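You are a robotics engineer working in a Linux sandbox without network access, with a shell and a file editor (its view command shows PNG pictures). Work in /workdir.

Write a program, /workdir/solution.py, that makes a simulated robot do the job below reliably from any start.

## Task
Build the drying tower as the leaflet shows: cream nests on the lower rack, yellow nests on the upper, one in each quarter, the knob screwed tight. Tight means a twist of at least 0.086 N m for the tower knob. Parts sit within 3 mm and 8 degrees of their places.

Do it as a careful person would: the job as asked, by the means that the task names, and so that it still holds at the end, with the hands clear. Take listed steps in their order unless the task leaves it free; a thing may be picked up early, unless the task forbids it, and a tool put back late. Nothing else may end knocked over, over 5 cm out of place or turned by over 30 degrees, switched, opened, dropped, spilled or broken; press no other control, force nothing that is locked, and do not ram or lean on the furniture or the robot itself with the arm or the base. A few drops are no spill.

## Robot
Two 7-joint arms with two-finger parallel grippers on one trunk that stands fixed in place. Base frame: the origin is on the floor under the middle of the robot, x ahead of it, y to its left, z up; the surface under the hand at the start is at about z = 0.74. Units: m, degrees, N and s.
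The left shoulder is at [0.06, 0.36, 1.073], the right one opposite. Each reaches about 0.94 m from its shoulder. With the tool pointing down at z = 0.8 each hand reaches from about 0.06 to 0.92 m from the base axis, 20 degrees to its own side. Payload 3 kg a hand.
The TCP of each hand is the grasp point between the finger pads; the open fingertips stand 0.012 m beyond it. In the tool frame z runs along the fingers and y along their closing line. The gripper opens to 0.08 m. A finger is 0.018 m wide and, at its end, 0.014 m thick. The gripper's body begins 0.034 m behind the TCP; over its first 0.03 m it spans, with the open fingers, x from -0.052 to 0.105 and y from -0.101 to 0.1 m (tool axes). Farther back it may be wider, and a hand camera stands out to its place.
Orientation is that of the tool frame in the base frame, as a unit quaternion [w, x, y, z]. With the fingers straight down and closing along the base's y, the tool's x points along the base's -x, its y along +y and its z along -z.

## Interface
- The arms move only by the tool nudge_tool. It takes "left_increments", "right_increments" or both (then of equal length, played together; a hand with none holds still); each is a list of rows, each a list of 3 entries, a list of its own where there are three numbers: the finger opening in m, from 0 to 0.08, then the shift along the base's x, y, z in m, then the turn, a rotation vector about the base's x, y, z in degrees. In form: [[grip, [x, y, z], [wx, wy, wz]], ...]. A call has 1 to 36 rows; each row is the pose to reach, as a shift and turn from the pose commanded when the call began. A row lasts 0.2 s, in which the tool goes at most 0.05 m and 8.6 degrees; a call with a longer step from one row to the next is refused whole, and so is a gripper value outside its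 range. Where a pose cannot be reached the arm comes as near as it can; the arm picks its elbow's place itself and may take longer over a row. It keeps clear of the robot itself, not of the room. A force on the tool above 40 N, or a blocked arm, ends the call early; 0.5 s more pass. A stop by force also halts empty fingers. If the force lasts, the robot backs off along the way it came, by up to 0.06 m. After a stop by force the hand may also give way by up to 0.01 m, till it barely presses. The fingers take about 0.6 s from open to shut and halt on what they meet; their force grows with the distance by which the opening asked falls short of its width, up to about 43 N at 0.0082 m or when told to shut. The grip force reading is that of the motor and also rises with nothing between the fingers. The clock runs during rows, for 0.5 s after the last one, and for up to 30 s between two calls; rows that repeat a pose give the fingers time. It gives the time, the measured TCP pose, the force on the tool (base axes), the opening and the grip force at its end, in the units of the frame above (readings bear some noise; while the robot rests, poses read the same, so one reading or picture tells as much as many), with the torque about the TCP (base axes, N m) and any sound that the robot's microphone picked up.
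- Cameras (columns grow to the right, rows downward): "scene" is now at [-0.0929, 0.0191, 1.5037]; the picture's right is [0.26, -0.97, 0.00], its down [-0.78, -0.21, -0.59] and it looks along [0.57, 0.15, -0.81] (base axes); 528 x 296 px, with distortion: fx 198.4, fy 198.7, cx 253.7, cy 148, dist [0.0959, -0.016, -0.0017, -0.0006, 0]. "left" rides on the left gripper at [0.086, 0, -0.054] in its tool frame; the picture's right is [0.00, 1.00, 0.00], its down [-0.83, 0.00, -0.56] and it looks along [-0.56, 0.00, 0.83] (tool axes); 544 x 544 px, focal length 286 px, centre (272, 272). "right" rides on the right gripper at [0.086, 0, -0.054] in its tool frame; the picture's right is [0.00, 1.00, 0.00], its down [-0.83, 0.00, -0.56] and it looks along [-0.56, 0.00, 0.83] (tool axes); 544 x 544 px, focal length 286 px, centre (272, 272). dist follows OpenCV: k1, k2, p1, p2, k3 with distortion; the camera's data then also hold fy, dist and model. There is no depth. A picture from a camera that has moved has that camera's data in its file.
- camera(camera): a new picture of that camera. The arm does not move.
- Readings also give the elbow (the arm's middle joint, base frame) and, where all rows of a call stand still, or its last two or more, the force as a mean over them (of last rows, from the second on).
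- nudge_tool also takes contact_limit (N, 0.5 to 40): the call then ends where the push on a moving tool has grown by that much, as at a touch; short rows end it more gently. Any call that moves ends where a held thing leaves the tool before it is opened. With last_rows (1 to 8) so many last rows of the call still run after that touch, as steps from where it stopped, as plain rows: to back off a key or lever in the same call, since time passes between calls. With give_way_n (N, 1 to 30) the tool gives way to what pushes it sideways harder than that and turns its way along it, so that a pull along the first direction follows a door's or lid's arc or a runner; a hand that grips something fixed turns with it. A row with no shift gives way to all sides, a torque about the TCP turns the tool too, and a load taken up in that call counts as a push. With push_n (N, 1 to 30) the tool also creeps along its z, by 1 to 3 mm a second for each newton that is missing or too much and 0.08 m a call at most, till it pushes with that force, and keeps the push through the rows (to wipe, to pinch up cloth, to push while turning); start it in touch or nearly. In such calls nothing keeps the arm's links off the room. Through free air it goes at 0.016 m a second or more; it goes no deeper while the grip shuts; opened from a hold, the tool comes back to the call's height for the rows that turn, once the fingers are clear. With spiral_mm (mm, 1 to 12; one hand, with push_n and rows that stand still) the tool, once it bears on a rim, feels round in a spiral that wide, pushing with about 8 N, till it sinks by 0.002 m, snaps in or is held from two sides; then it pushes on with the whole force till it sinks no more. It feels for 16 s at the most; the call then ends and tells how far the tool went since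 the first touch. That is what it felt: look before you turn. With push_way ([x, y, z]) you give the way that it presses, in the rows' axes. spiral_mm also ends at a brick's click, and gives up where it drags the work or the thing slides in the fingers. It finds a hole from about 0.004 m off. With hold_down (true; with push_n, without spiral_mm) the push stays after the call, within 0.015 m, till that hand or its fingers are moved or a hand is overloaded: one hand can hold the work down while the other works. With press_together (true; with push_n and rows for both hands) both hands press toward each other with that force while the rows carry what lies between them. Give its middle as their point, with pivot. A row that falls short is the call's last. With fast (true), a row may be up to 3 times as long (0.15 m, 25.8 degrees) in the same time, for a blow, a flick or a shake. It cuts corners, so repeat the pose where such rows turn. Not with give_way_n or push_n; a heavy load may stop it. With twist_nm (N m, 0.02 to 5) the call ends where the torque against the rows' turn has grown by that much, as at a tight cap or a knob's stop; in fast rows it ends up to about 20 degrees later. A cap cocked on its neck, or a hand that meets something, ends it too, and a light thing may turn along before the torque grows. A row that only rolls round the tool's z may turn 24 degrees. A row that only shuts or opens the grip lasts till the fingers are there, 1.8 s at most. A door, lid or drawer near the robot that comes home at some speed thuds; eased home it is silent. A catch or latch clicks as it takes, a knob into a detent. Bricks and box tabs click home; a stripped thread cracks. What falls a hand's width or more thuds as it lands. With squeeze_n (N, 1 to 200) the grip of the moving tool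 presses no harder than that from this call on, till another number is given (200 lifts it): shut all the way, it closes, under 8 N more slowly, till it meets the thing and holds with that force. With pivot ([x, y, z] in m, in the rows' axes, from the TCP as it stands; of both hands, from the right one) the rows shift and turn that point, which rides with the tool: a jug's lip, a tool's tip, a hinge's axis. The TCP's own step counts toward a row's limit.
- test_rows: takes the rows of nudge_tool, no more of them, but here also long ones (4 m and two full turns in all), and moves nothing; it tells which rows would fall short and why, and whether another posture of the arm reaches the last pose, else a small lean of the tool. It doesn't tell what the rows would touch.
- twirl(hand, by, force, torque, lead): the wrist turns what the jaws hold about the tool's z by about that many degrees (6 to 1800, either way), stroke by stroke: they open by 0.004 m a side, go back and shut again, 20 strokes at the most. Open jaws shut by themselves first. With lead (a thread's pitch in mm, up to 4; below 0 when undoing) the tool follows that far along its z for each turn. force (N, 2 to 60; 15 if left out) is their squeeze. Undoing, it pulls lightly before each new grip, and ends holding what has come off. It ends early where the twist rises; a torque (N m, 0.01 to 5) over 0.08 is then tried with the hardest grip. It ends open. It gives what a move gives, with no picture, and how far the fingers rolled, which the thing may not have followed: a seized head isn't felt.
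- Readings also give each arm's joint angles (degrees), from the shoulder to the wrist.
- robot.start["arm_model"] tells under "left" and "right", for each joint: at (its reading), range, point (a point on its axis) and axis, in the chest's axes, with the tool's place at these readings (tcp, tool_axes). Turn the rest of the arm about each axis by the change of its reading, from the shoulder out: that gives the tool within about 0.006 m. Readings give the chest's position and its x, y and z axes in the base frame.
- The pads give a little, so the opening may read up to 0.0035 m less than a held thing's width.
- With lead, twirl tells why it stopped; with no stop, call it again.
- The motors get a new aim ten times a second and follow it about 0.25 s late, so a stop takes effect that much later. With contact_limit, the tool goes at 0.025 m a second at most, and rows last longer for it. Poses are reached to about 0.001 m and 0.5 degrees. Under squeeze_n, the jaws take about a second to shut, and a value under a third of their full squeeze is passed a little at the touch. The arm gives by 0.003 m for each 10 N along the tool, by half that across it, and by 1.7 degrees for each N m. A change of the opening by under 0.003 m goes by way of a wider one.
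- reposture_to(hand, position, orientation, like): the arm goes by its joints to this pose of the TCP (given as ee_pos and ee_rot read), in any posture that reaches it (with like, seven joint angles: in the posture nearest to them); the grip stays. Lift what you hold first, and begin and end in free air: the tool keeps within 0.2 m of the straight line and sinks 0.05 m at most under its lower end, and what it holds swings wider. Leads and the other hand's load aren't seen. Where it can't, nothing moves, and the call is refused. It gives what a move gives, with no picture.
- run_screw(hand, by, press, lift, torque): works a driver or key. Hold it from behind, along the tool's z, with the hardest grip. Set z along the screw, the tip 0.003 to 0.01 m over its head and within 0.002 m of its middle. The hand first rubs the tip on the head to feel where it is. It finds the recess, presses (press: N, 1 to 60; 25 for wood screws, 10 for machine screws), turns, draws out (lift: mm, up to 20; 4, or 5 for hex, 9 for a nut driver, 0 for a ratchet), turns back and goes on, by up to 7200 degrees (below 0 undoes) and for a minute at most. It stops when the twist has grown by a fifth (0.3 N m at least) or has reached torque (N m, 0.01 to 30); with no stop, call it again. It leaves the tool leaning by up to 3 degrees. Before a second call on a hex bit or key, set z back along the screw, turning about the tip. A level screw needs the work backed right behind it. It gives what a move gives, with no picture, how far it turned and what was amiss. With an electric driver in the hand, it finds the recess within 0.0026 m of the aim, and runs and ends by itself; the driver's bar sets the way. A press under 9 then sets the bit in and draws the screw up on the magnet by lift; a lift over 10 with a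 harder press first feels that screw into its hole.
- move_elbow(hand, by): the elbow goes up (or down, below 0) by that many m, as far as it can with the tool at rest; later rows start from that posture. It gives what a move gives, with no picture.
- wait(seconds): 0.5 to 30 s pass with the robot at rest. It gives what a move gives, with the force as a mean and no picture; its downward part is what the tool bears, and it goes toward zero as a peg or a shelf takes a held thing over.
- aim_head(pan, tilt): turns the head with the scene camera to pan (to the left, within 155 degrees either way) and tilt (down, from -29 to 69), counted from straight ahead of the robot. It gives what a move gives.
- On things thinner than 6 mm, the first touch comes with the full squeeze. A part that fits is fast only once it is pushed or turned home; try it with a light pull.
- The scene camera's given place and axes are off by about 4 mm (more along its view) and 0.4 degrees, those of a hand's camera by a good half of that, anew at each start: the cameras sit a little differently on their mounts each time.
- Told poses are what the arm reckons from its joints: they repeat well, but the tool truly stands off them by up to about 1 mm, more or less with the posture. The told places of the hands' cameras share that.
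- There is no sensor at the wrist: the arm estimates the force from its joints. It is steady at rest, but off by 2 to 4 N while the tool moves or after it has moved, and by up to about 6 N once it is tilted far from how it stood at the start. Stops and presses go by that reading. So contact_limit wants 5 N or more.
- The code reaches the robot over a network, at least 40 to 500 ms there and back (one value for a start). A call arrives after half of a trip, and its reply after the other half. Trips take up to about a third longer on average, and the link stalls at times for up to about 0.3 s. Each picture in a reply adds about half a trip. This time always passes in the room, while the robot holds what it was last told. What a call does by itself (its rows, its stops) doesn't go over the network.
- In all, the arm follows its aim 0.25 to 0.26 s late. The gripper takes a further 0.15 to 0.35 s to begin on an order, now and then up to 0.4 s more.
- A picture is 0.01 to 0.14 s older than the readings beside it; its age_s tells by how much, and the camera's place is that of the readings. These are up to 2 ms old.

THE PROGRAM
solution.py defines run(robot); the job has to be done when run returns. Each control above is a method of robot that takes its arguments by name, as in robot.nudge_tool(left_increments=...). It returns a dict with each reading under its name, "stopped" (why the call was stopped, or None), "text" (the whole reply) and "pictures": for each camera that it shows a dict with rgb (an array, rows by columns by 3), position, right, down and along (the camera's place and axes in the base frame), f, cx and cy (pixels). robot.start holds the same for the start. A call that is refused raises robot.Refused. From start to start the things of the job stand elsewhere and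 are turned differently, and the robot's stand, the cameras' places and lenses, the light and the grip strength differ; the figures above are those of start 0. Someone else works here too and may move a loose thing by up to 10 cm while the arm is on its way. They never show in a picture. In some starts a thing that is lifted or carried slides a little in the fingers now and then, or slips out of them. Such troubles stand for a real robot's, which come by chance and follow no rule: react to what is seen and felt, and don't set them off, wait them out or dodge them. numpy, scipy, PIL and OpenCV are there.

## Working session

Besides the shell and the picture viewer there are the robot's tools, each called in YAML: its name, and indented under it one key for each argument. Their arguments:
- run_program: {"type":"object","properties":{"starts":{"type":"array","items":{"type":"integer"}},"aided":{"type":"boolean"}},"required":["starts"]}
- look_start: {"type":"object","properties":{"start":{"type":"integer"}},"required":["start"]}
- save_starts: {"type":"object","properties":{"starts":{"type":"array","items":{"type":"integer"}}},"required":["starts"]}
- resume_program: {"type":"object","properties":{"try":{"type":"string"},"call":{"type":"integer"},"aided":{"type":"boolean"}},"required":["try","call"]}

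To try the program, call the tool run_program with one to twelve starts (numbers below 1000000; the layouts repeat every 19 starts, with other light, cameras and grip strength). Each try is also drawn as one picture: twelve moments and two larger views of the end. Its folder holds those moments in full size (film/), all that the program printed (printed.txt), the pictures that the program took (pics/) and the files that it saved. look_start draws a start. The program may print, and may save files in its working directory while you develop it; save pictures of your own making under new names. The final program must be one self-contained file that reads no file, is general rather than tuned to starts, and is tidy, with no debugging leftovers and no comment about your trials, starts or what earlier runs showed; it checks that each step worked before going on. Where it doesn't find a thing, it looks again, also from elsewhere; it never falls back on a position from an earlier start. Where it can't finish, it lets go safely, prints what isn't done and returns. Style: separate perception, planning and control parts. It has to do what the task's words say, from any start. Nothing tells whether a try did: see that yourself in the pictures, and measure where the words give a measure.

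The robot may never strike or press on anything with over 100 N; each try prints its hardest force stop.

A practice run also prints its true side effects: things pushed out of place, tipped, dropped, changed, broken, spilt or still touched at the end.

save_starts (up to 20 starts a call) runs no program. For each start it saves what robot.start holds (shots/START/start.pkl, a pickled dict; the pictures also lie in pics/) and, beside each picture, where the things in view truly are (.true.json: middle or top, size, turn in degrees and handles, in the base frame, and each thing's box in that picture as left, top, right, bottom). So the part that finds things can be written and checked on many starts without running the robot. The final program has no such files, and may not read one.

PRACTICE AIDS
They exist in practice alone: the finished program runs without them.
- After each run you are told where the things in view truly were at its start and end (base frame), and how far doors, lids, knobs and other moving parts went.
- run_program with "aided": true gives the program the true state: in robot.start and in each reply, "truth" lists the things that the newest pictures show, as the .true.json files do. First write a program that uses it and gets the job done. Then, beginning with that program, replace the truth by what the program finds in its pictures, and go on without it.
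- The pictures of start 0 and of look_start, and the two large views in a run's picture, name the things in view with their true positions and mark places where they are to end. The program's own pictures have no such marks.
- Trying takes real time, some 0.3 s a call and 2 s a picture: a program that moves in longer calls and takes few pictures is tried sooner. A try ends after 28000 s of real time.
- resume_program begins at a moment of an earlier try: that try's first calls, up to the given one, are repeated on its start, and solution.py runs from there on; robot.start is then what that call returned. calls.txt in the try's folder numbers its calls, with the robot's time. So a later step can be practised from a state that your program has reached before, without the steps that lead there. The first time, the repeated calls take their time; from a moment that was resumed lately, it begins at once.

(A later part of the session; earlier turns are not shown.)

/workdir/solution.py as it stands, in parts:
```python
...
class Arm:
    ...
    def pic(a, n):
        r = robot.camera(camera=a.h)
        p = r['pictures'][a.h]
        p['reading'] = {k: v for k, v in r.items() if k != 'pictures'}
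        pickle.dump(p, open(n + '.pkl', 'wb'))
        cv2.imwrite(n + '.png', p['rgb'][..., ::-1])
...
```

View /tmp/m1.png

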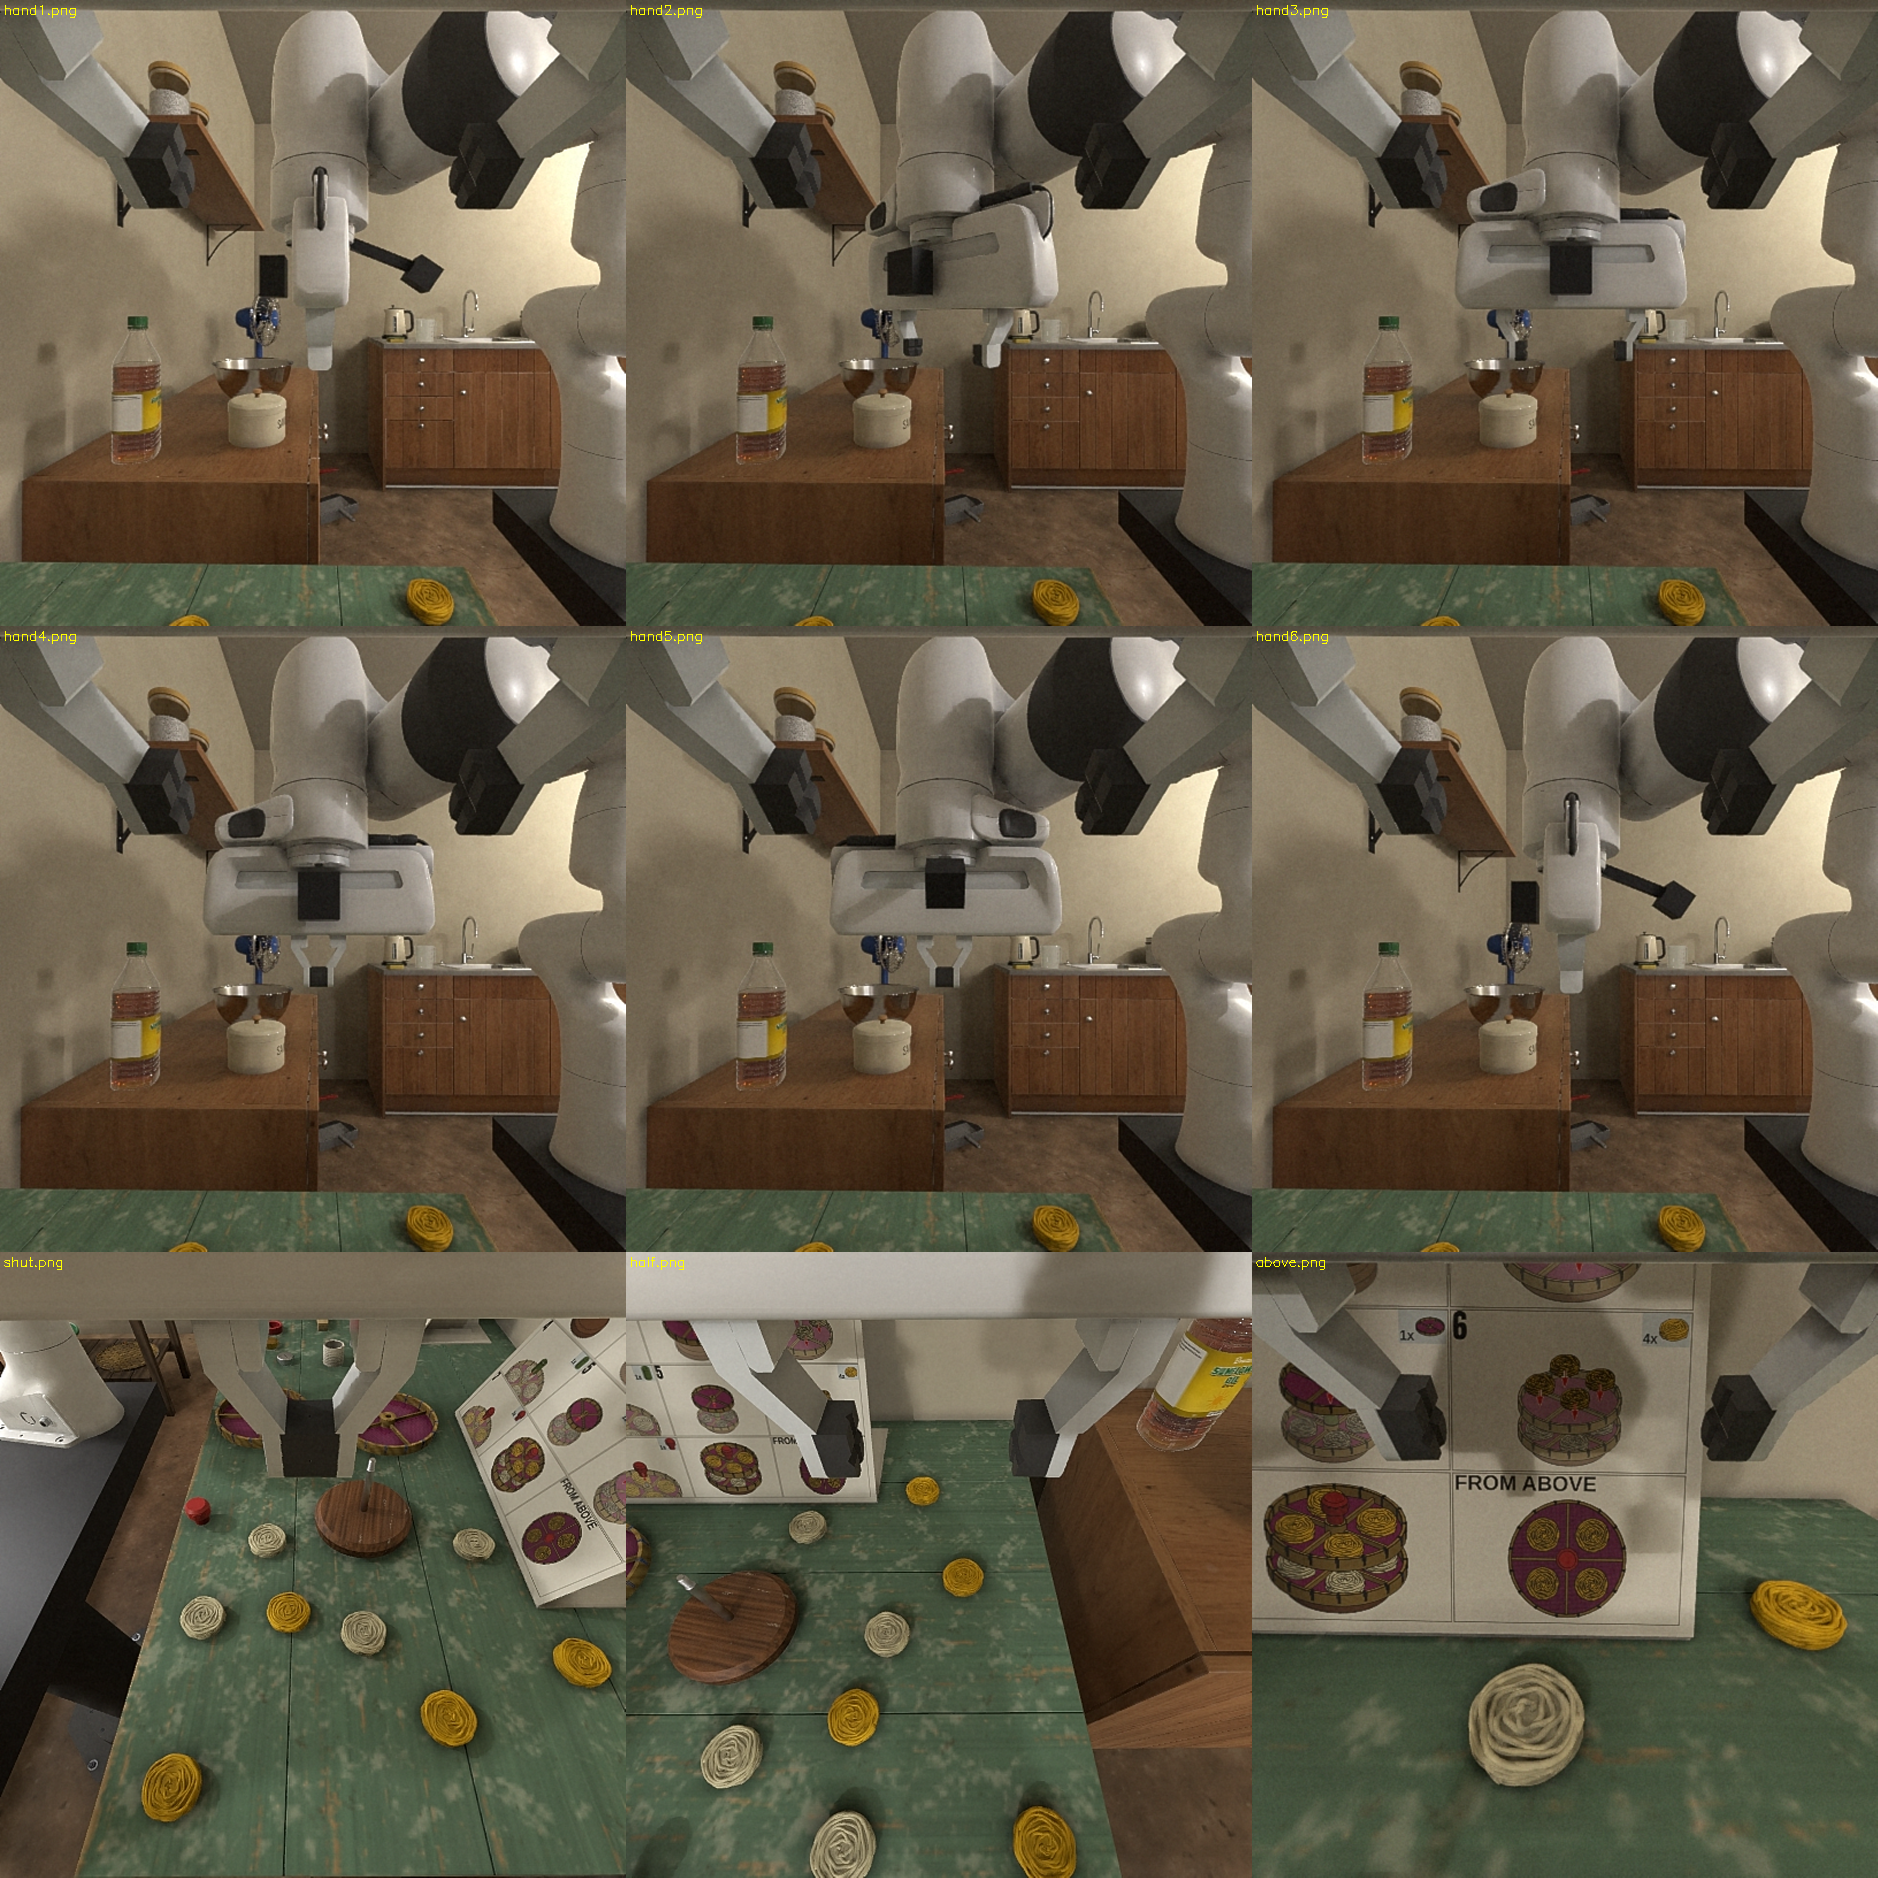

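View /tmp/m2.png

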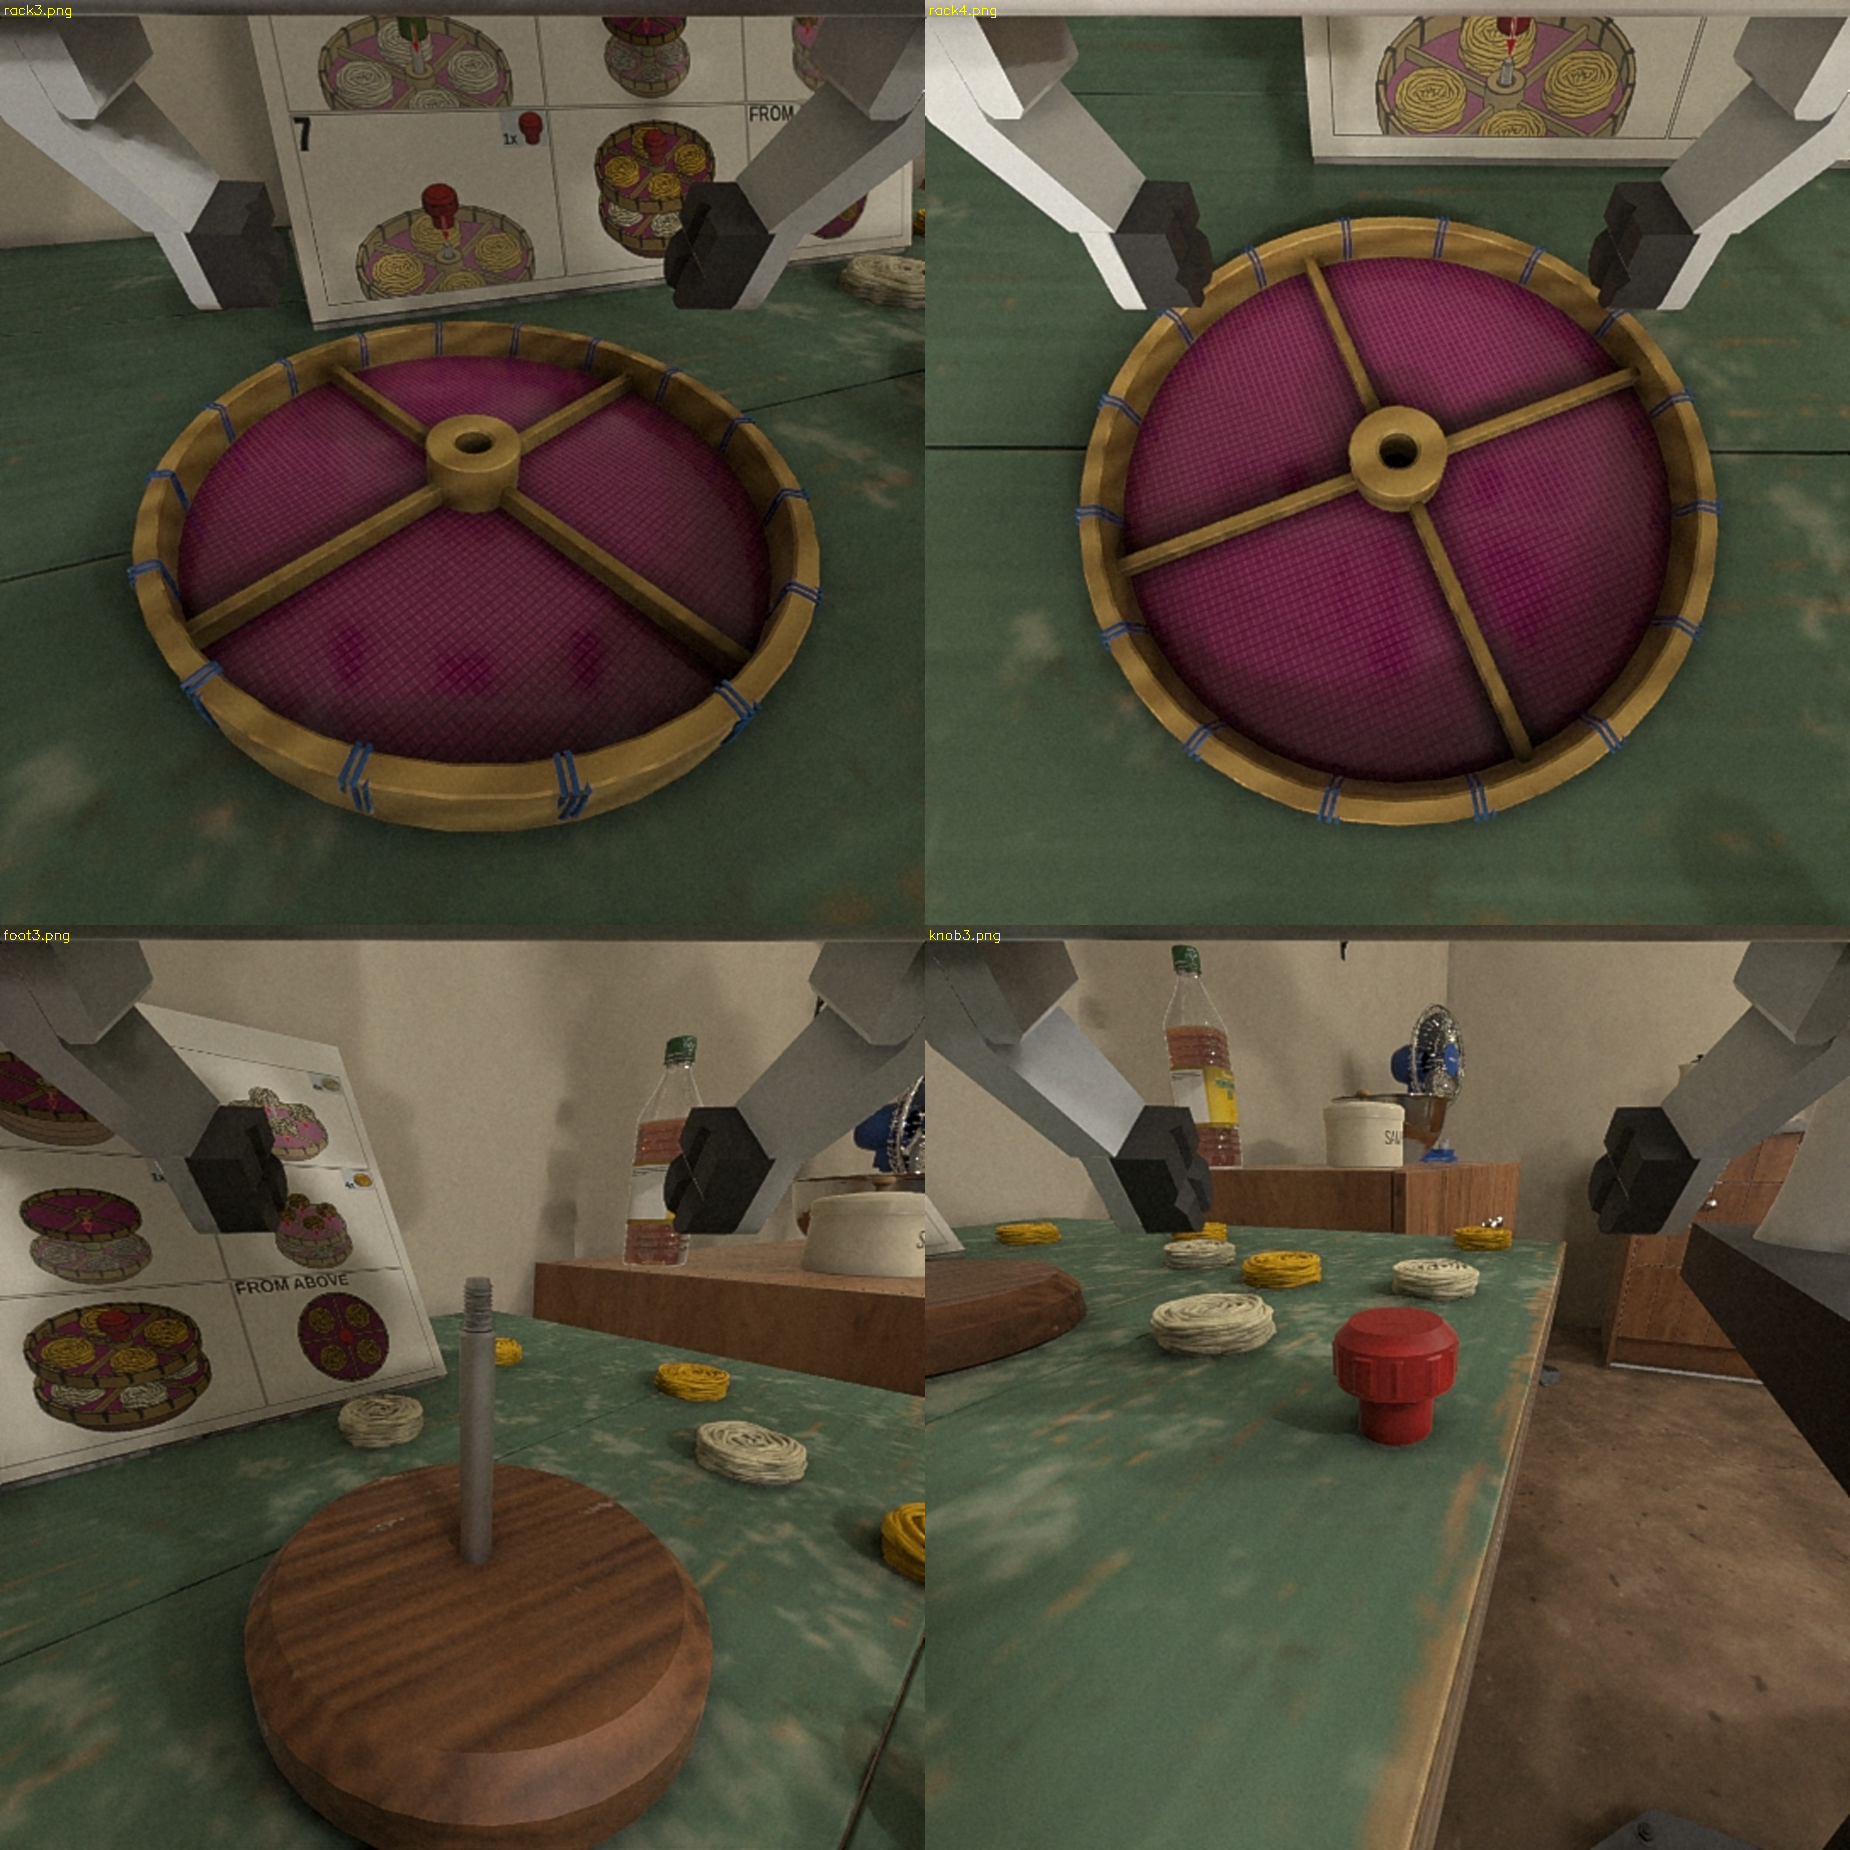

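```bash
cd /workdir; cat > dev/cal0.py <<'E'
import numpy as np, cv2, pickle, time
from scipy.spatial.transform import Rotation as Rot
from scipy.optimize import least_squares
class View:
    def __init__(s, pic, m=np.zeros(7)):
        s.pic=pic; s.rgb=np.asarray(pic['rgb'])
        R=np.array([pic['right'],pic['down'],pic['along']],float).T
        s.R0=Rot.from_matrix(R).as_matrix(); s.p0=np.array(pic['position'],float); s.c=np.array([pic['cx'],pic['cy']])-.5; s.set(m)
    def set(s,m):
        s.R=s.R0@Rot.from_rotvec(m[3:6]).as_matrix(); s.p=s.p0+s.R0@m[:3]; s.f=s.pic['f']*(1+m[6]); return s
    def proj(s,P):
        q=(np.asarray(P)-s.p)@s.R
        return q[...,:2]/np.maximum(q[...,2:],1e-4)*s.f+s.c
    def ray(s,uv):
        uv=np.asarray(uv,float)
        return np.concatenate([(uv-s.c)/s.f,np.ones(uv.shape[:-1]+(1,))],-1)@s.R.T
    def back(s,uv,z):
        d=s.ray(uv); return s.p+d*((z-s.p[2])/d[...,2:])
    def ortho(s,c,half,res,z,img=None):
        a=np.arange(-half,half,res)
        P=np.stack(np.broadcast_arrays(c[0]+a[None,:],c[1]+a[:,None],z),-1)
        uv=s.proj(P).astype(np.float32)
        ok=(uv[...,0]>2)&(uv[...,0]<541)&(uv[...,1]>2)&(uv[...,1]<335)
        return cv2.remap(s.rgb if img is None else img,uv[...,0],uv[...,1],cv2.INTER_CUBIC),ok
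def calibrate(V,c,useF=False,z0=.74):
    x=np.zeros(8); res=.001; half=.3
    for it,rad in enumerate((16,5,3)):
        O=[]
        for v in V:
            v.set(x[:7]); im,ok=v.ortho(c,half,res,z0+x[7])
            f=im.astype(np.float32)+4
            g=np.log(f.sum(2)); g=cv2.GaussianBlur(g,(0,0),1.2)-cv2.GaussianBlur(g,(0,0),5)
            b=cv2.GaussianBlur(f,(0,0),2); green=(b[...,1]>b[...,0]*1.03)&ok
            O.append((g,cv2.erode(green.astype(np.uint8),np.ones((25,25))),cv2.erode(ok.astype(np.uint8),np.ones((25+2*rad,25+2*rad)),borderValue=0)))
        M=[];h=12
        for i in range(len(V)):
            for j in range(i+1,len(V)):
                pts=cv2.goodFeaturesToTrack(O[i][0],60,.02,14,mask=O[i][1]&O[j][1]&O[j][2]&O[i][2],blockSize=9)
                if pts is None: continue
                A=[];B=[]
                for u,w in pts[:,0].astype(int):
                    s=cv2.matchTemplate(O[j][0][w-h-rad:w+h+rad+1,u-h-rad:u+h+rad+1],O[i][0][w-h:w+h+1,u-h:u+h+1],cv2.TM_CCOEFF_NORMED)
                    _,mx,_,(a,b)=cv2.minMaxLoc(s)
                    if mx<.7 or min(a,b)<1 or max(a,b)>2*rad-1: continue
                    da=.5*(s[b,a-1]-s[b,a+1])/(s[b,a-1]-2*mx+s[b,a+1]);db=.5*(s[b-1,a]-s[b+1,a])/(s[b-1,a]-2*mx+s[b+1,a])
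                    A.append((u,w));B.append((u+a+da-rad,w+b+db-rad))
                if len(A)<3: continue
                W=lambda P:np.c_[np.array(P)*res-half+c[:2],np.full(len(P),z0+x[7])]
                M.append((i,j,V[i].proj(W(A)),V[j].proj(W(B))))
        def r(x):
            for v in V:v.set(x[:7])
            return np.concatenate([(V[i].back(a,z0+x[7])-V[j].back(b,z0+x[7]))[:,:2].ravel()/.0005 for i,j,a,b in M]+[x/np.array([.004,.004,.006,.007,.007,.007,.01 if useF else 1e-6,.005])])
        x=least_squares(r,x,loss='soft_l1' if it==0 else 'cauchy',x_scale=.001).x
        e=r(x)[:-8]*.5
        print(it,len(e)//2,np.round(x*1000,2),'med',np.median(np.abs(e)).round(3))
    return x
if __name__=='__main__':
    V=[View(pickle.load(open(f'runs/003_start0/cal{k}.pkl','rb'))) for k in range(7)]
    for F in(True,False):
        t=time.time();x=calibrate(V,np.array([.5,.15]),F);print(time.time()-t)
    np.save('dev/cal0L.npy',x)
    for sub in([0,1,2,3],[0,3,4,6],[1,2,4,5]):
        calibrate([V[i] for i in sub],np.array([.5,.15]))
E
python3 dev/cal0.py
```

```text
0 46 [ 2.08 -3.34 -0.36 -7.46  4.33 -5.41  7.4  -0.14] med 0.299
1 53 [ 2.15e+00 -3.06e+00  1.00e-02 -7.19e+00  3.94e+00 -2.62e+00  1.11e+01
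  1.70e-01] med 0.245
2 66 [ 1.93 -3.02 -0.19 -7.73  5.01 -3.77 11.53  0.54] med 0.274
0.7672796249389648
0 46 [ 2.08 -3.34 -0.58 -7.28  4.47 -5.76  0.   -0.14] med 0.328
1 50 [ 1.68 -2.11 -0.99 -6.52  6.08 -1.36  0.    1.75] med 0.238
2 49 [ 1.82 -2.07 -1.1  -6.12  5.57 -2.43  0.    1.72] med 0.236
0.6969146728515625
0 6 [ 3.35 -2.72  1.66 -3.48  0.33 -1.71 -0.   -1.1 ] med 0.105
1 8 [ 2.79 -3.59  0.78 -6.73  1.68  0.09 -0.   -1.21] med 0.065
2 9 [ 1.71 -3.39  2.73 -6.68  5.42  1.28 -0.   -1.18] med 0.113
0 15 [ 0.98 -2.62  0.4  -8.12  8.69  0.35  0.    2.08] med 0.291
1 12 [ 1.36 -2.57  0.52 -7.88  7.73 -2.4   0.    2.  ] med 0.199
2 11 [ 1.36 -2.42  0.86 -7.72  7.7  -4.66  0.    2.29] med 0.133
0 18 [ 2.7  -0.05 -2.14 -0.68  1.87  0.6   0.    3.33] med 0.221
1 23 [ 2.2  -0.48 -1.86 -2.63  4.08  0.98  0.    3.05] med 0.144
2 25 [ 1.85 -1.1  -1.57 -4.05  5.4  -0.08  0.    2.47] med 0.17
```

```bash
cd /workdir; cat > /tmp/a.py <<'E'
import sys;sys.path.insert(0,'dev')
from cal0 import *
x=np.load('dev/cal0L.npy')
V=[View(pickle.load(open(f'runs/003_start0/cal{k}.pkl','rb')),x[:7]) for k in range(7)]
o=[]
for v in V[:4]:
    im,ok=v.ortho([.5,.15],.3,.0013,.74)
    f=im.astype(np.float32)+4
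    g=np.log(f.sum(2)); g=cv2.GaussianBlur(g,(0,0),1.2)-cv2.GaussianBlur(g,(0,0),5)
    o.append(np.vstack([im*ok[...,None],np.clip(128+g*600,0,255).astype(np.uint8)[...,None].repeat(3,2)]))
cv2.imwrite('/tmp/m1.png',np.hstack(o)[...,::-1])
E
python3 /tmp/a.py
```

```text
(no output)
```

View /tmp/m1.png

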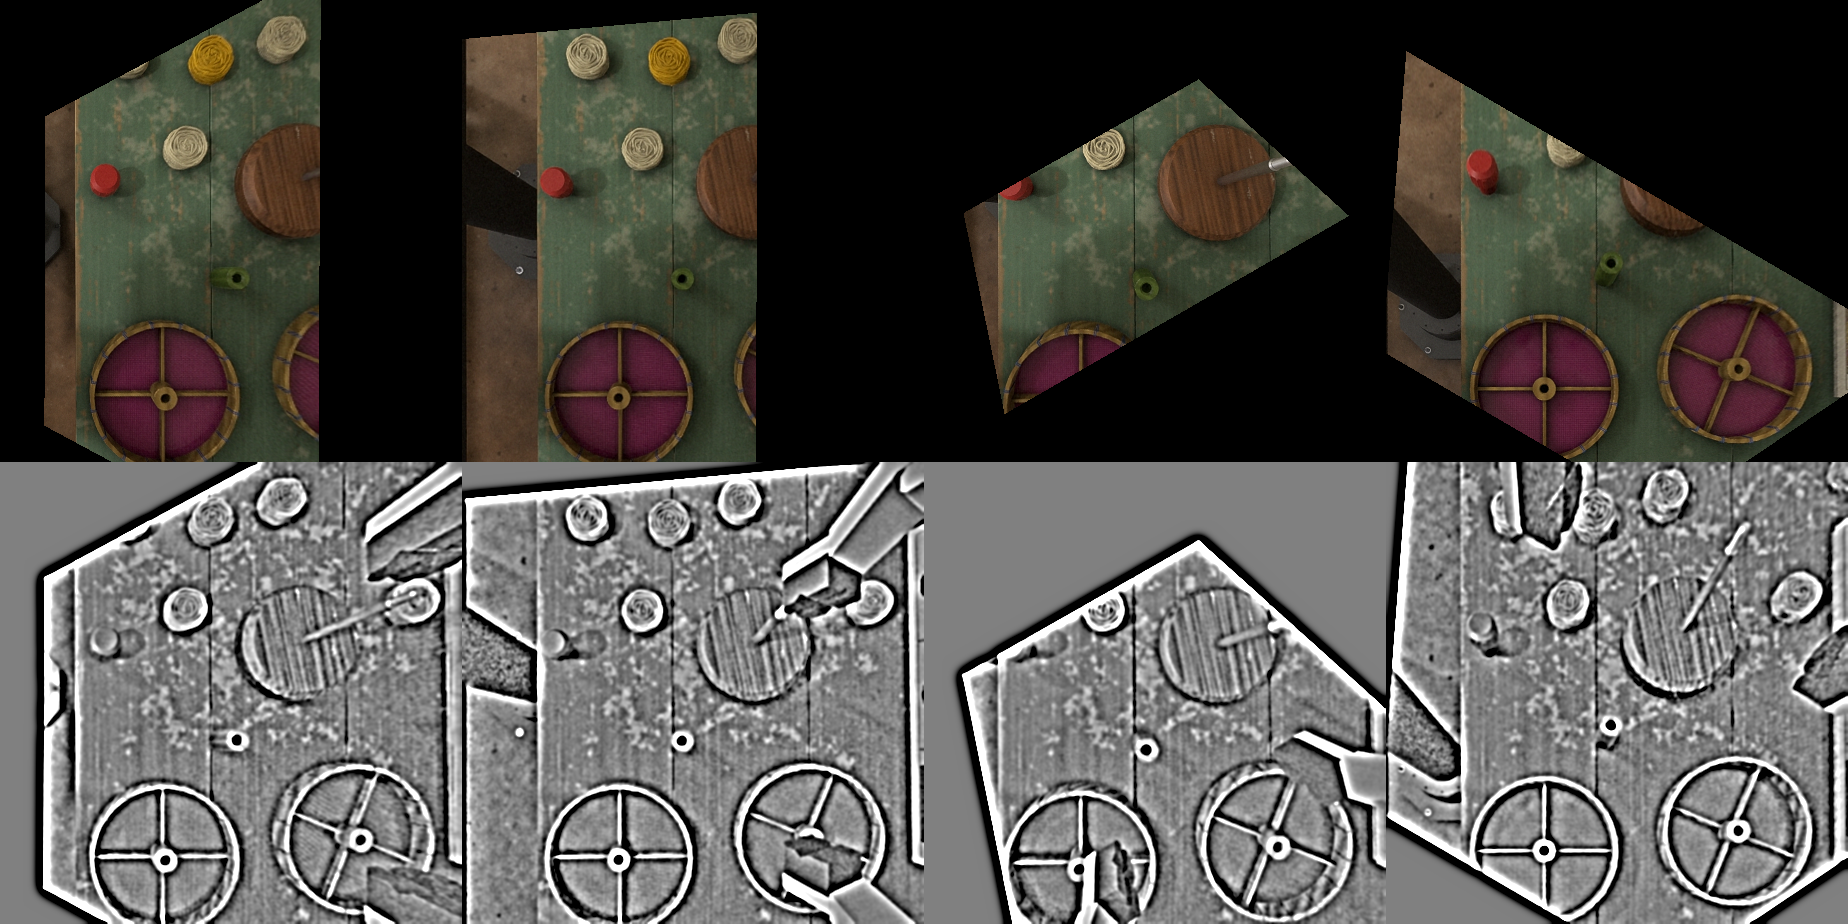

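```bash
cd /workdir; python3 - <<'E'
s=open('dev/cal0.py').read()
s=s.replace("""green=(b[...,1]>b[...,0]*1.03)&ok""","""green=cv2.morphologyEx(((b[...,1]>b[...,0]*1.03)&(b[...,2]>b[...,1]*.55)).astype(np.uint8),cv2.MORPH_CLOSE,cv2.getStructuringElement(cv2.MORPH_ELLIPSE,(19,19)))&ok""")
s=s.replace("cv2.erode(green.astype(np.uint8),np.ones((25,25)))","cv2.erode(green.astype(np.uint8),np.ones((21,21)))").replace("h=12","h=10")
s=s.replace("60,.02,14","80,.01,10")
s=s.replace("ok=(uv[...,0]>2)&(uv[...,0]<541)&(uv[...,1]>2)&(uv[...,1]<335)","ok=(uv[...,0]>2)&(uv[...,0]<541)&(uv[...,1]>2)&((uv[...,1]<335)|((abs(uv[...,0]-272)<85)&(uv[...,1]<470)))")
open('dev/cal0.py','w').write(s)
E
python3 dev/cal0.py
```

```text
0 1525 [ 2.67 -2.67  0.26 -5.67  1.85  3.36  8.51 -0.03] med 0.377
1 1571 [ 2.47 -2.77  0.26 -5.87  2.48  2.48 10.92 -0.13] med 0.343
2 1571 [ 2.43 -2.76  0.28 -5.88  2.64  2.04 10.83 -0.12] med 0.338
1.4309744834899902
0 1525 [ 2.67 -2.55  0.38 -5.36  2.02  2.7   0.    0.18] med 0.388
1 1575 [ 2.42 -2.67  0.41 -5.69  2.89  2.54  0.    0.11] med 0.363
2 1565 [ 2.38 -2.67  0.45 -5.66  3.05  1.68  0.    0.1 ] med 0.362
1.3840305805206299
0 450 [ 4.74 -2.01  5.18 -1.78 -4.05  4.81  0.   -0.58] med 0.338
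1 461 [ 4.32 -2.02  5.56 -2.1  -2.67  1.39  0.   -0.54] med 0.339
2 463 [ 4.2  -2.04  5.41 -2.17 -2.28  0.61  0.   -0.58] med 0.345
0 443 [ 2.09  0.32 -5.83 -6.34  2.85 -5.17  0.    6.88] med 0.275
1 454 [ 1.96  0.37 -6.11 -6.57  3.14 -5.75  0.    7.19] med 0.286
2 452 [ 1.92  0.39 -6.2  -6.59  3.25 -6.98  0.    7.26] med 0.291
0 429 [ 3.49 -1.11  0.35 -2.39 -1.25  8.19 -0.    1.65] med 0.38
1 443 [ 3.3  -1.22 -0.39 -2.46 -0.63  9.66 -0.    1.52] med 0.361
2 438 [ 3.31 -1.19 -0.47 -2.37 -0.73  9.65 -0.    1.5 ] med 0.362
```

```bash
cd /workdir; cat > dev/cal1.py <<'E'
import sys;sys.path.insert(0,'dev')
from cal0 import *
def matches(V,c,z,rad):
    res=.001; half=.3;O=[]
    for v in V:
        im,ok=v.ortho(c,half,res,z)
        f=im.astype(np.float32)+4
        g=np.log(f.sum(2)); g=cv2.GaussianBlur(g,(0,0),1.2)-cv2.GaussianBlur(g,(0,0),5)
        b=cv2.GaussianBlur(f,(0,0),2); green=cv2.morphologyEx(((b[...,1]>b[...,0]*1.03)&(b[...,2]>b[...,1]*.55)).astype(np.uint8),cv2.MORPH_CLOSE,cv2.getStructuringElement(cv2.MORPH_ELLIPSE,(19,19)))&ok
        O.append((g,cv2.erode(green.astype(np.uint8),np.ones((21,21))),cv2.erode(ok.astype(np.uint8),np.ones((25+2*rad,25+2*rad)),borderValue=0)))
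    M=[];h=10
    for i in range(len(V)):
        for j in range(i+1,len(V)):
            pts=cv2.goodFeaturesToTrack(O[i][0],80,.01,10,mask=O[i][1]&O[j][1]&O[j][2]&O[i][2],blockSize=9)
            if pts is None: continue
            A=[];B=[]
            for u,w in pts[:,0].astype(int):
                s=cv2.matchTemplate(O[j][0][w-h-rad:w+h+rad+1,u-h-rad:u+h+rad+1],O[i][0][w-h:w+h+1,u-h:u+h+1],cv2.TM_CCOEFF_NORMED)
                _,mx,_,(a,b)=cv2.minMaxLoc(s)
                if mx<.75 or min(a,b)<1 or max(a,b)>2*rad-1: continue
                da=.5*(s[b,a-1]-s[b,a+1])/(s[b,a-1]-2*mx+s[b,a+1]);db=.5*(s[b-1,a]-s[b+1,a])/(s[b-1,a]-2*mx+s[b+1,a])
                A.append((u,w));B.append((u+a+da-rad,w+b+db-rad))
            if len(A)<3: continue
            W=lambda P:np.c_[np.array(P)*res-half+c[:2],np.full(len(P),z)]
            M.append((i,j,V[i].proj(W(A)),V[j].proj(W(B))))
    return M
if __name__=='__main__':
    x0=np.load('dev/cal0L.npy')
    V=[View(pickle.load(open(f'runs/003_start0/cal{k}.pkl','rb')),x0[:7]) for k in range(7)]
    M=matches(V,np.array([.5,.15]),.74,3)
    for sf,sz in((.02,.005),(1e-6,.005),(1e-6,.0003)):
        n=len(V)
        sig=np.r_[.004,.004,.006,.007,.007,.007,sf,sz,np.tile([.0005]*3+[.0015]*3,n)]
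        def r(x):
            for k,v in enumerate(V):v.set(x[:7]+np.r_[x[8+6*k:14+6*k],0])
            return np.concatenate([(V[i].back(a,.74+x[7])-V[j].back(b,.74+x[7]))[:,:2].ravel()/.0003 for i,j,a,b in M]+[x/sig])
        x=least_squares(r,np.r_[x0*0,np.zeros(6*n)],loss='soft_l1',x_scale=.001).x
        print(np.round(x[:8]*1000,2),np.median(abs(r(x)[:-len(x)]))*.3);print(np.round(x[8:].reshape(-1,6)*1000,1))
    np.save('dev/cal0L.npy',x[:8])
E
python3 dev/cal1.py; python3 -c "
import pickle
for k in range(7):
    p=pickle.load(open(f'runs/003_start0/cal{k}.pkl','rb'));print(p['age_s'],p['position'],p['reading']['left_joint angles'],p['reading']['time_s'])"
```

```text
[  1.2   -1.53 153.02  -6.24   3.07  -4.25   4.9    0.9 ] 0.06024734928758435
[[  0.5  -0.2  25.1  -0.8  -0.7  -1.2]
 [ -0.5  -0.3  25.2   2.2  -0.4  -0.7]
 [ -0.1   0.2 -25.6  -0.3  -2.4  -2.9]
 [  0.8  -0.1  25.2   0.7   0.6   3.1]
 [ -0.2  -0.    0.    1.3   3.1   3.9]
 [ -0.1   0.3 -50.9  -0.9   2.5   2.4]
 [ -0.1   0.  -51.4  -2.2  -0.9  -2.4]]
[  1.26  -1.5  154.48  -5.47   2.44  -3.19   0.     0.56] 0.05951470142183391
[[  0.6  -0.2  25.3  -0.9  -1.   -1.4]
 [ -0.4  -0.4  25.5   0.6  -0.6  -0.6]
 [ -0.2   0.2 -25.8   0.1  -3.1  -3. ]
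 [  0.9  -0.1  25.5   0.3   1.2   3.2]
 [ -0.2   0.1   0.    2.    4.3   4.1]
 [ -0.    0.3 -51.3  -0.5   3.    2.4]
 [ -0.1   0.  -51.8  -1.8  -1.1  -2.4]]
[ 1.2600e+00 -1.7200e+00  1.5518e+02 -5.4900e+00  2.4200e+00 -3.1500e+00
  0.0000e+00  3.0000e-02] 0.05938614811354382
[[  0.6  -0.2  25.3  -0.9  -1.   -1.4]
 [ -0.4  -0.2  25.6   0.6  -0.6  -0.6]
 [ -0.2   0.2 -25.8   0.1  -3.1  -3. ]
 [  0.9  -0.1  25.5   0.3   1.2   3.2]
 [ -0.2   0.1   0.    2.    4.3   4.1]
 [ -0.    0.3 -51.4  -0.5   3.    2.4]
 [ -0.1  -0.1 -51.9  -1.8  -1.1  -2.4]]Traceback (most recent call last):
  File "<string>", line 4, in <module>
    p=pickle.load(open(f'runs/003_start0/cal{k}.pkl','rb'));print(p['age_s'],p['position'],p['reading']['left_joint angles'],p['reading']['time_s'])
                                                                                           ~~~~~~~~~~~~^^^^^^^^^^^^^^^^^^^^^
KeyError: 'left_joint angles'
```

```bash
cd /workdir; sed -i 's|(V\[i\].back(a,.74+x\[7\])-V\[j\].back(b,.74+x\[7\]))\[:,:2\].ravel()/.0003|(V[j].proj(V[i].back(a,.74+x[7]))-b).ravel()/.3|' dev/cal1.py; python3 dev/cal0.py >/dev/null; python3 dev/cal1.py; python3 -c "
import pickle
for k in range(7):
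    p=pickle.load(open(f'runs/003_start0/cal{k}.pkl','rb'));print(p['age_s'],p['position'],p['reading'] if k==0 else '')"
```

```text
[ 2.49 -1.57  0.19 -6.01  2.85 -4.71  0.98  1.24] 0.13335848270817507
[[ 0.1  0.  -0.1 -1.1 -0.9 -1.4]
 [-0.7 -0.1  0.1  0.3 -1.2 -0.8]
 [ 0.   0.   0.1  0.4 -3.6 -3.2]
 [ 0.7  0.1 -0.1  0.1  2.   3.4]
 [-0.2  0.   0.   2.6  4.7  4.2]
 [ 0.  -0.   0.1 -0.4  3.6  2.8]
 [ 0.  -0.1 -0.2 -1.4 -0.9 -2.2]]
[ 2.5  -1.58  0.35 -5.96  2.74 -4.61  0.    1.05] 0.13261344026102506
[[ 0.1  0.  -0.1 -1.1 -1.  -1.4]
 [-0.7 -0.1  0.1 -0.1 -1.3 -0.7]
 [ 0.   0.1  0.1  0.7 -3.9 -3.2]
 [ 0.7  0.1 -0.   0.   2.2  3.5]
 [-0.2  0.  -0.   2.9  5.1  4.3]
 [ 0.  -0.   0.1 -0.3  3.8  2.8]
 [-0.  -0.1 -0.2 -1.3 -0.9 -2.1]]
[ 2.49 -1.98  1.12 -6.    2.69 -4.54  0.    0.07] 0.1328992368659101
[[ 0.1 -0.1 -0.2 -1.1 -1.  -1.4]
 [-0.7  0.2  0.2 -0.2 -1.3 -0.7]
 [ 0.   0.1  0.1  0.7 -3.9 -3.2]
 [ 0.7  0.  -0.1  0.1  2.2  3.5]
 [-0.1  0.1  0.   3.   5.1  4.3]
 [ 0.1 -0.1  0.1 -0.3  3.8  2.8]
 [-0.  -0.2 -0.2 -1.3 -0.9 -2.1]]
0.023 [0.3034 0.2008 1.0305] {'stopped': None, 'text': 'taken', 'taken': ''}
0.019 [0.4699 0.2008 1.0894] 
0.039 [0.4571 0.1263 0.9759] 
0.026 [0.4124 0.3519 1.0438] 
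0.03 [0.5514 0.2881 1.023 ] 
0.013 [0.4436 0.2975 0.9063] 
0.04 [0.3887 0.2    0.9066] 
```

```bash
cd /workdir; cat > /tmp/a.py <<'E'
import sys;sys.path.insert(0,'dev')
from cal1 import *
x0=np.load('dev/cal0L.npy')
V=[View(pickle.load(open(f'runs/003_start0/cal{k}.pkl','rb')),x0[:7]) for k in range(7)]
M=matches(V,np.array([.5,.15]),.74,3)
n=len(V)
c=np.array([.5,.15,.74])
for name,st,sw in(('tilt',.01,1e-7),('worldrot',1e-7,.01),('both',.01,.01)):
    sig=np.r_[.004,.004,.006,.007,.007,.007,1e-7,.0005,np.tile([.0002]*3+[.0005]*3,n),st,st,sw,sw,sw]
    def r(x):
        T=Rot.from_rotvec([x[-5],x[-4],0]).as_matrix();W=Rot.from_rotvec(x[-3:]).as_matrix()
        for k,v in enumerate(V):
            v.set(x[:7]+np.r_[x[8+6*k:14+6*k],0]); v.R=T@W@v.R; v.p=c+T@(v.p-c)
        return np.concatenate([(V[j].proj(V[i].back(a,.74+x[7]))-b).ravel()/.3 for i,j,a,b in M]+[x/sig])
    x=least_squares(r,np.zeros(len(sig)),loss='soft_l1',x_scale=.001).x
    print(name,np.round(x[:8]*1000,2),np.round(x[-5:]*1000,2),np.median(abs(r(x)[:-len(x)]))*.3);print(np.round(x[8:-5].reshape(-1,6)*1000,1))
E
python3 /tmp/a.py
```

```text
tilt [ 2.41 -1.38  0.24 -2.53  3.5  -5.16 -0.    0.57] [-2.39 -5.74 -0.   -0.    0.  ] 0.13166368256524663
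[[-0.   0.4 -0.3 -0.1 -0.2 -0.2]
 [-0.9 -0.   0.2  0.3 -0.3 -0.4]
 [-0.   0.1  0.3 -0.7 -0.1 -1.1]
 [ 0.6  0.2 -0.1  0.1 -0.2  1.7]
 [ 0.1 -0.1  0.2 -0.4  0.2  2.3]
 [-0.1 -0.3  0.   0.4  0.9  0.8]
 [ 0.  -0.3 -0.4  0.1  0.1 -1. ]]
worldrot [ 1.89 -1.86  1.17 -2.23  2.87 -3.68 -0.    0.28] [-0.   -0.   -2.54 -5.67  6.04] 0.13063160253813066
[[-0.2 -0.1  0.   0.1 -0.3 -0.3]
 [-0.1 -0.1  0.1  0.5  0.  -0.3]
 [ 0.1  0.4  0.  -1.1  0.1 -1. ]
 [ 0.2 -0.1  0.   0.3 -0.5  1.6]
 [-0.   0.1 -0.2 -1.1  0.   2.3]
 [ 0.2 -0.1  0.2  0.3  0.7  0.7]
 [-0.1 -0.1 -0.1 -0.  -0.  -1. ]]
both [ 1.86 -1.76  0.99 -2.21  2.94 -3.84 -0.    0.35] [-0.26 -1.36 -2.3  -4.49  6.22] 0.13045448132236004
[[-0.3  0.  -0.   0.  -0.3 -0.3]
 [-0.1 -0.   0.1  0.4  0.  -0.3]
 [ 0.1  0.4  0.1 -1.1  0.2 -1. ]
 [ 0.2 -0.   0.   0.3 -0.4  1.6]
 [-0.   0.1 -0.1 -1.   0.   2.3]
 [ 0.1 -0.1  0.2  0.3  0.7  0.6]
 [-0.1 -0.1 -0.2  0.  -0.  -1. ]]
```

```bash
cd /workdir; cat > dev/ov.py <<'E'
import sys;sys.path.insert(0,'dev')
from cal0 import *
m=np.array([1.89,-1.86,1.17,-2.23,2.87,-3.68,0])/1000
W=Rot.from_rotvec([-.00254,-.00567,.006]).as_matrix()
def load(n):
    v=View(pickle.load(open(f'runs/{n}.pkl','rb')),m); v.R=W@v.R; return v
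def ov(v,c,rings,box=None,k=4,lines=[]):
    im=cv2.resize(v.rgb,None,fx=k,fy=k,interpolation=cv2.INTER_CUBIC); im=np.clip(im*1.5,0,255).astype(np.uint8)
    a=np.linspace(0,2*np.pi,49);allp=[]
    for r,z in rings:
        P=np.c_[c[0]+r*np.cos(a),c[1]+r*np.sin(a),0*a+z]
        uv=(v.proj(P)+.5)*k-.5;allp.append(uv)
        for p in uv: cv2.circle(im,tuple(np.round(p).astype(int)),1,(0,255,255),-1)
    for A,B in lines:
        for p in (v.proj(np.linspace(A,B,20))+.5)*k-.5: cv2.circle(im,tuple(np.round(p).astype(int)),1,(0,255,255),-1)
    u=np.vstack(allp);lo=np.maximum(u.min(0)-30,0).astype(int);hi=(u.max(0)+30).astype(int)
    return im[lo[1]:hi[1],lo[0]:hi[0]][::-1,::-1]
def show(ims,H=700,cols=3):
    ims=[cv2.resize(i,None,fx=H/max(i.shape[:2]),fy=H/max(i.shape[:2]),interpolation=cv2.INTER_AREA) for i in ims]
    ims=[np.pad(i,((0,H+2-i.shape[0]),(0,H+2-i.shape[1]),(0,0))) for i in ims]
    while len(ims)%cols: ims.append(ims[0]*0)
    cv2.imwrite('/tmp/m1.png',np.vstack([np.hstack(ims[i:i+cols]) for i in range(0,len(ims),cols)])[...,::-1])
E
cat > /tmp/a.py <<'E'
import sys;sys.path.insert(0,'dev')
from ov import *
foot=[(.07,.74),(.07,.756),(.064,.762),(.005,.762),(.005,.836),(.004,.851)]
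rack=[(.09,.74),(.09,.76),(.083,.76),(.083,.743),(.014,.76),(.014,.743),(.0055,.76)]
def sp(c,yaw):
    L=[]
    for q in range(4):
        a=np.radians(yaw+90*q);u=np.array([np.cos(a),np.sin(a),0]);n=np.array([-u[1],u[0],0])
        for s in(-1,1):L.append((np.r_[c,.749]+u*.014+n*s*.002,np.r_[c,.749]+u*.083+n*s*.002))
    return L
ims=[ov(load('003_start0/foot3'),[.574,.09],foot),ov(load('002_start0/foot1'),[.574,.09],foot),
ov(load('003_start0/rack3'),[.642,.33],rack,k=2,lines=sp([.642,.33],-68)),ov(load('003_start0/rack4'),[.642,.33],rack,k=2,lines=sp([.642,.33],-68)),
ov(load('003_start0/knob3'),[.335,.094],[(.01,.74),(.01,.754),(.017,.756),(.017,.769),(.013,.774)],k=8),
ov(load('002_start0/spacer'),[.485,.209],[(.013,.74),(.013,.774),(.0055,.774)],k=8)]
show(ims,640)
E
python3 /tmp/a.py
```

```text
(no output)
```

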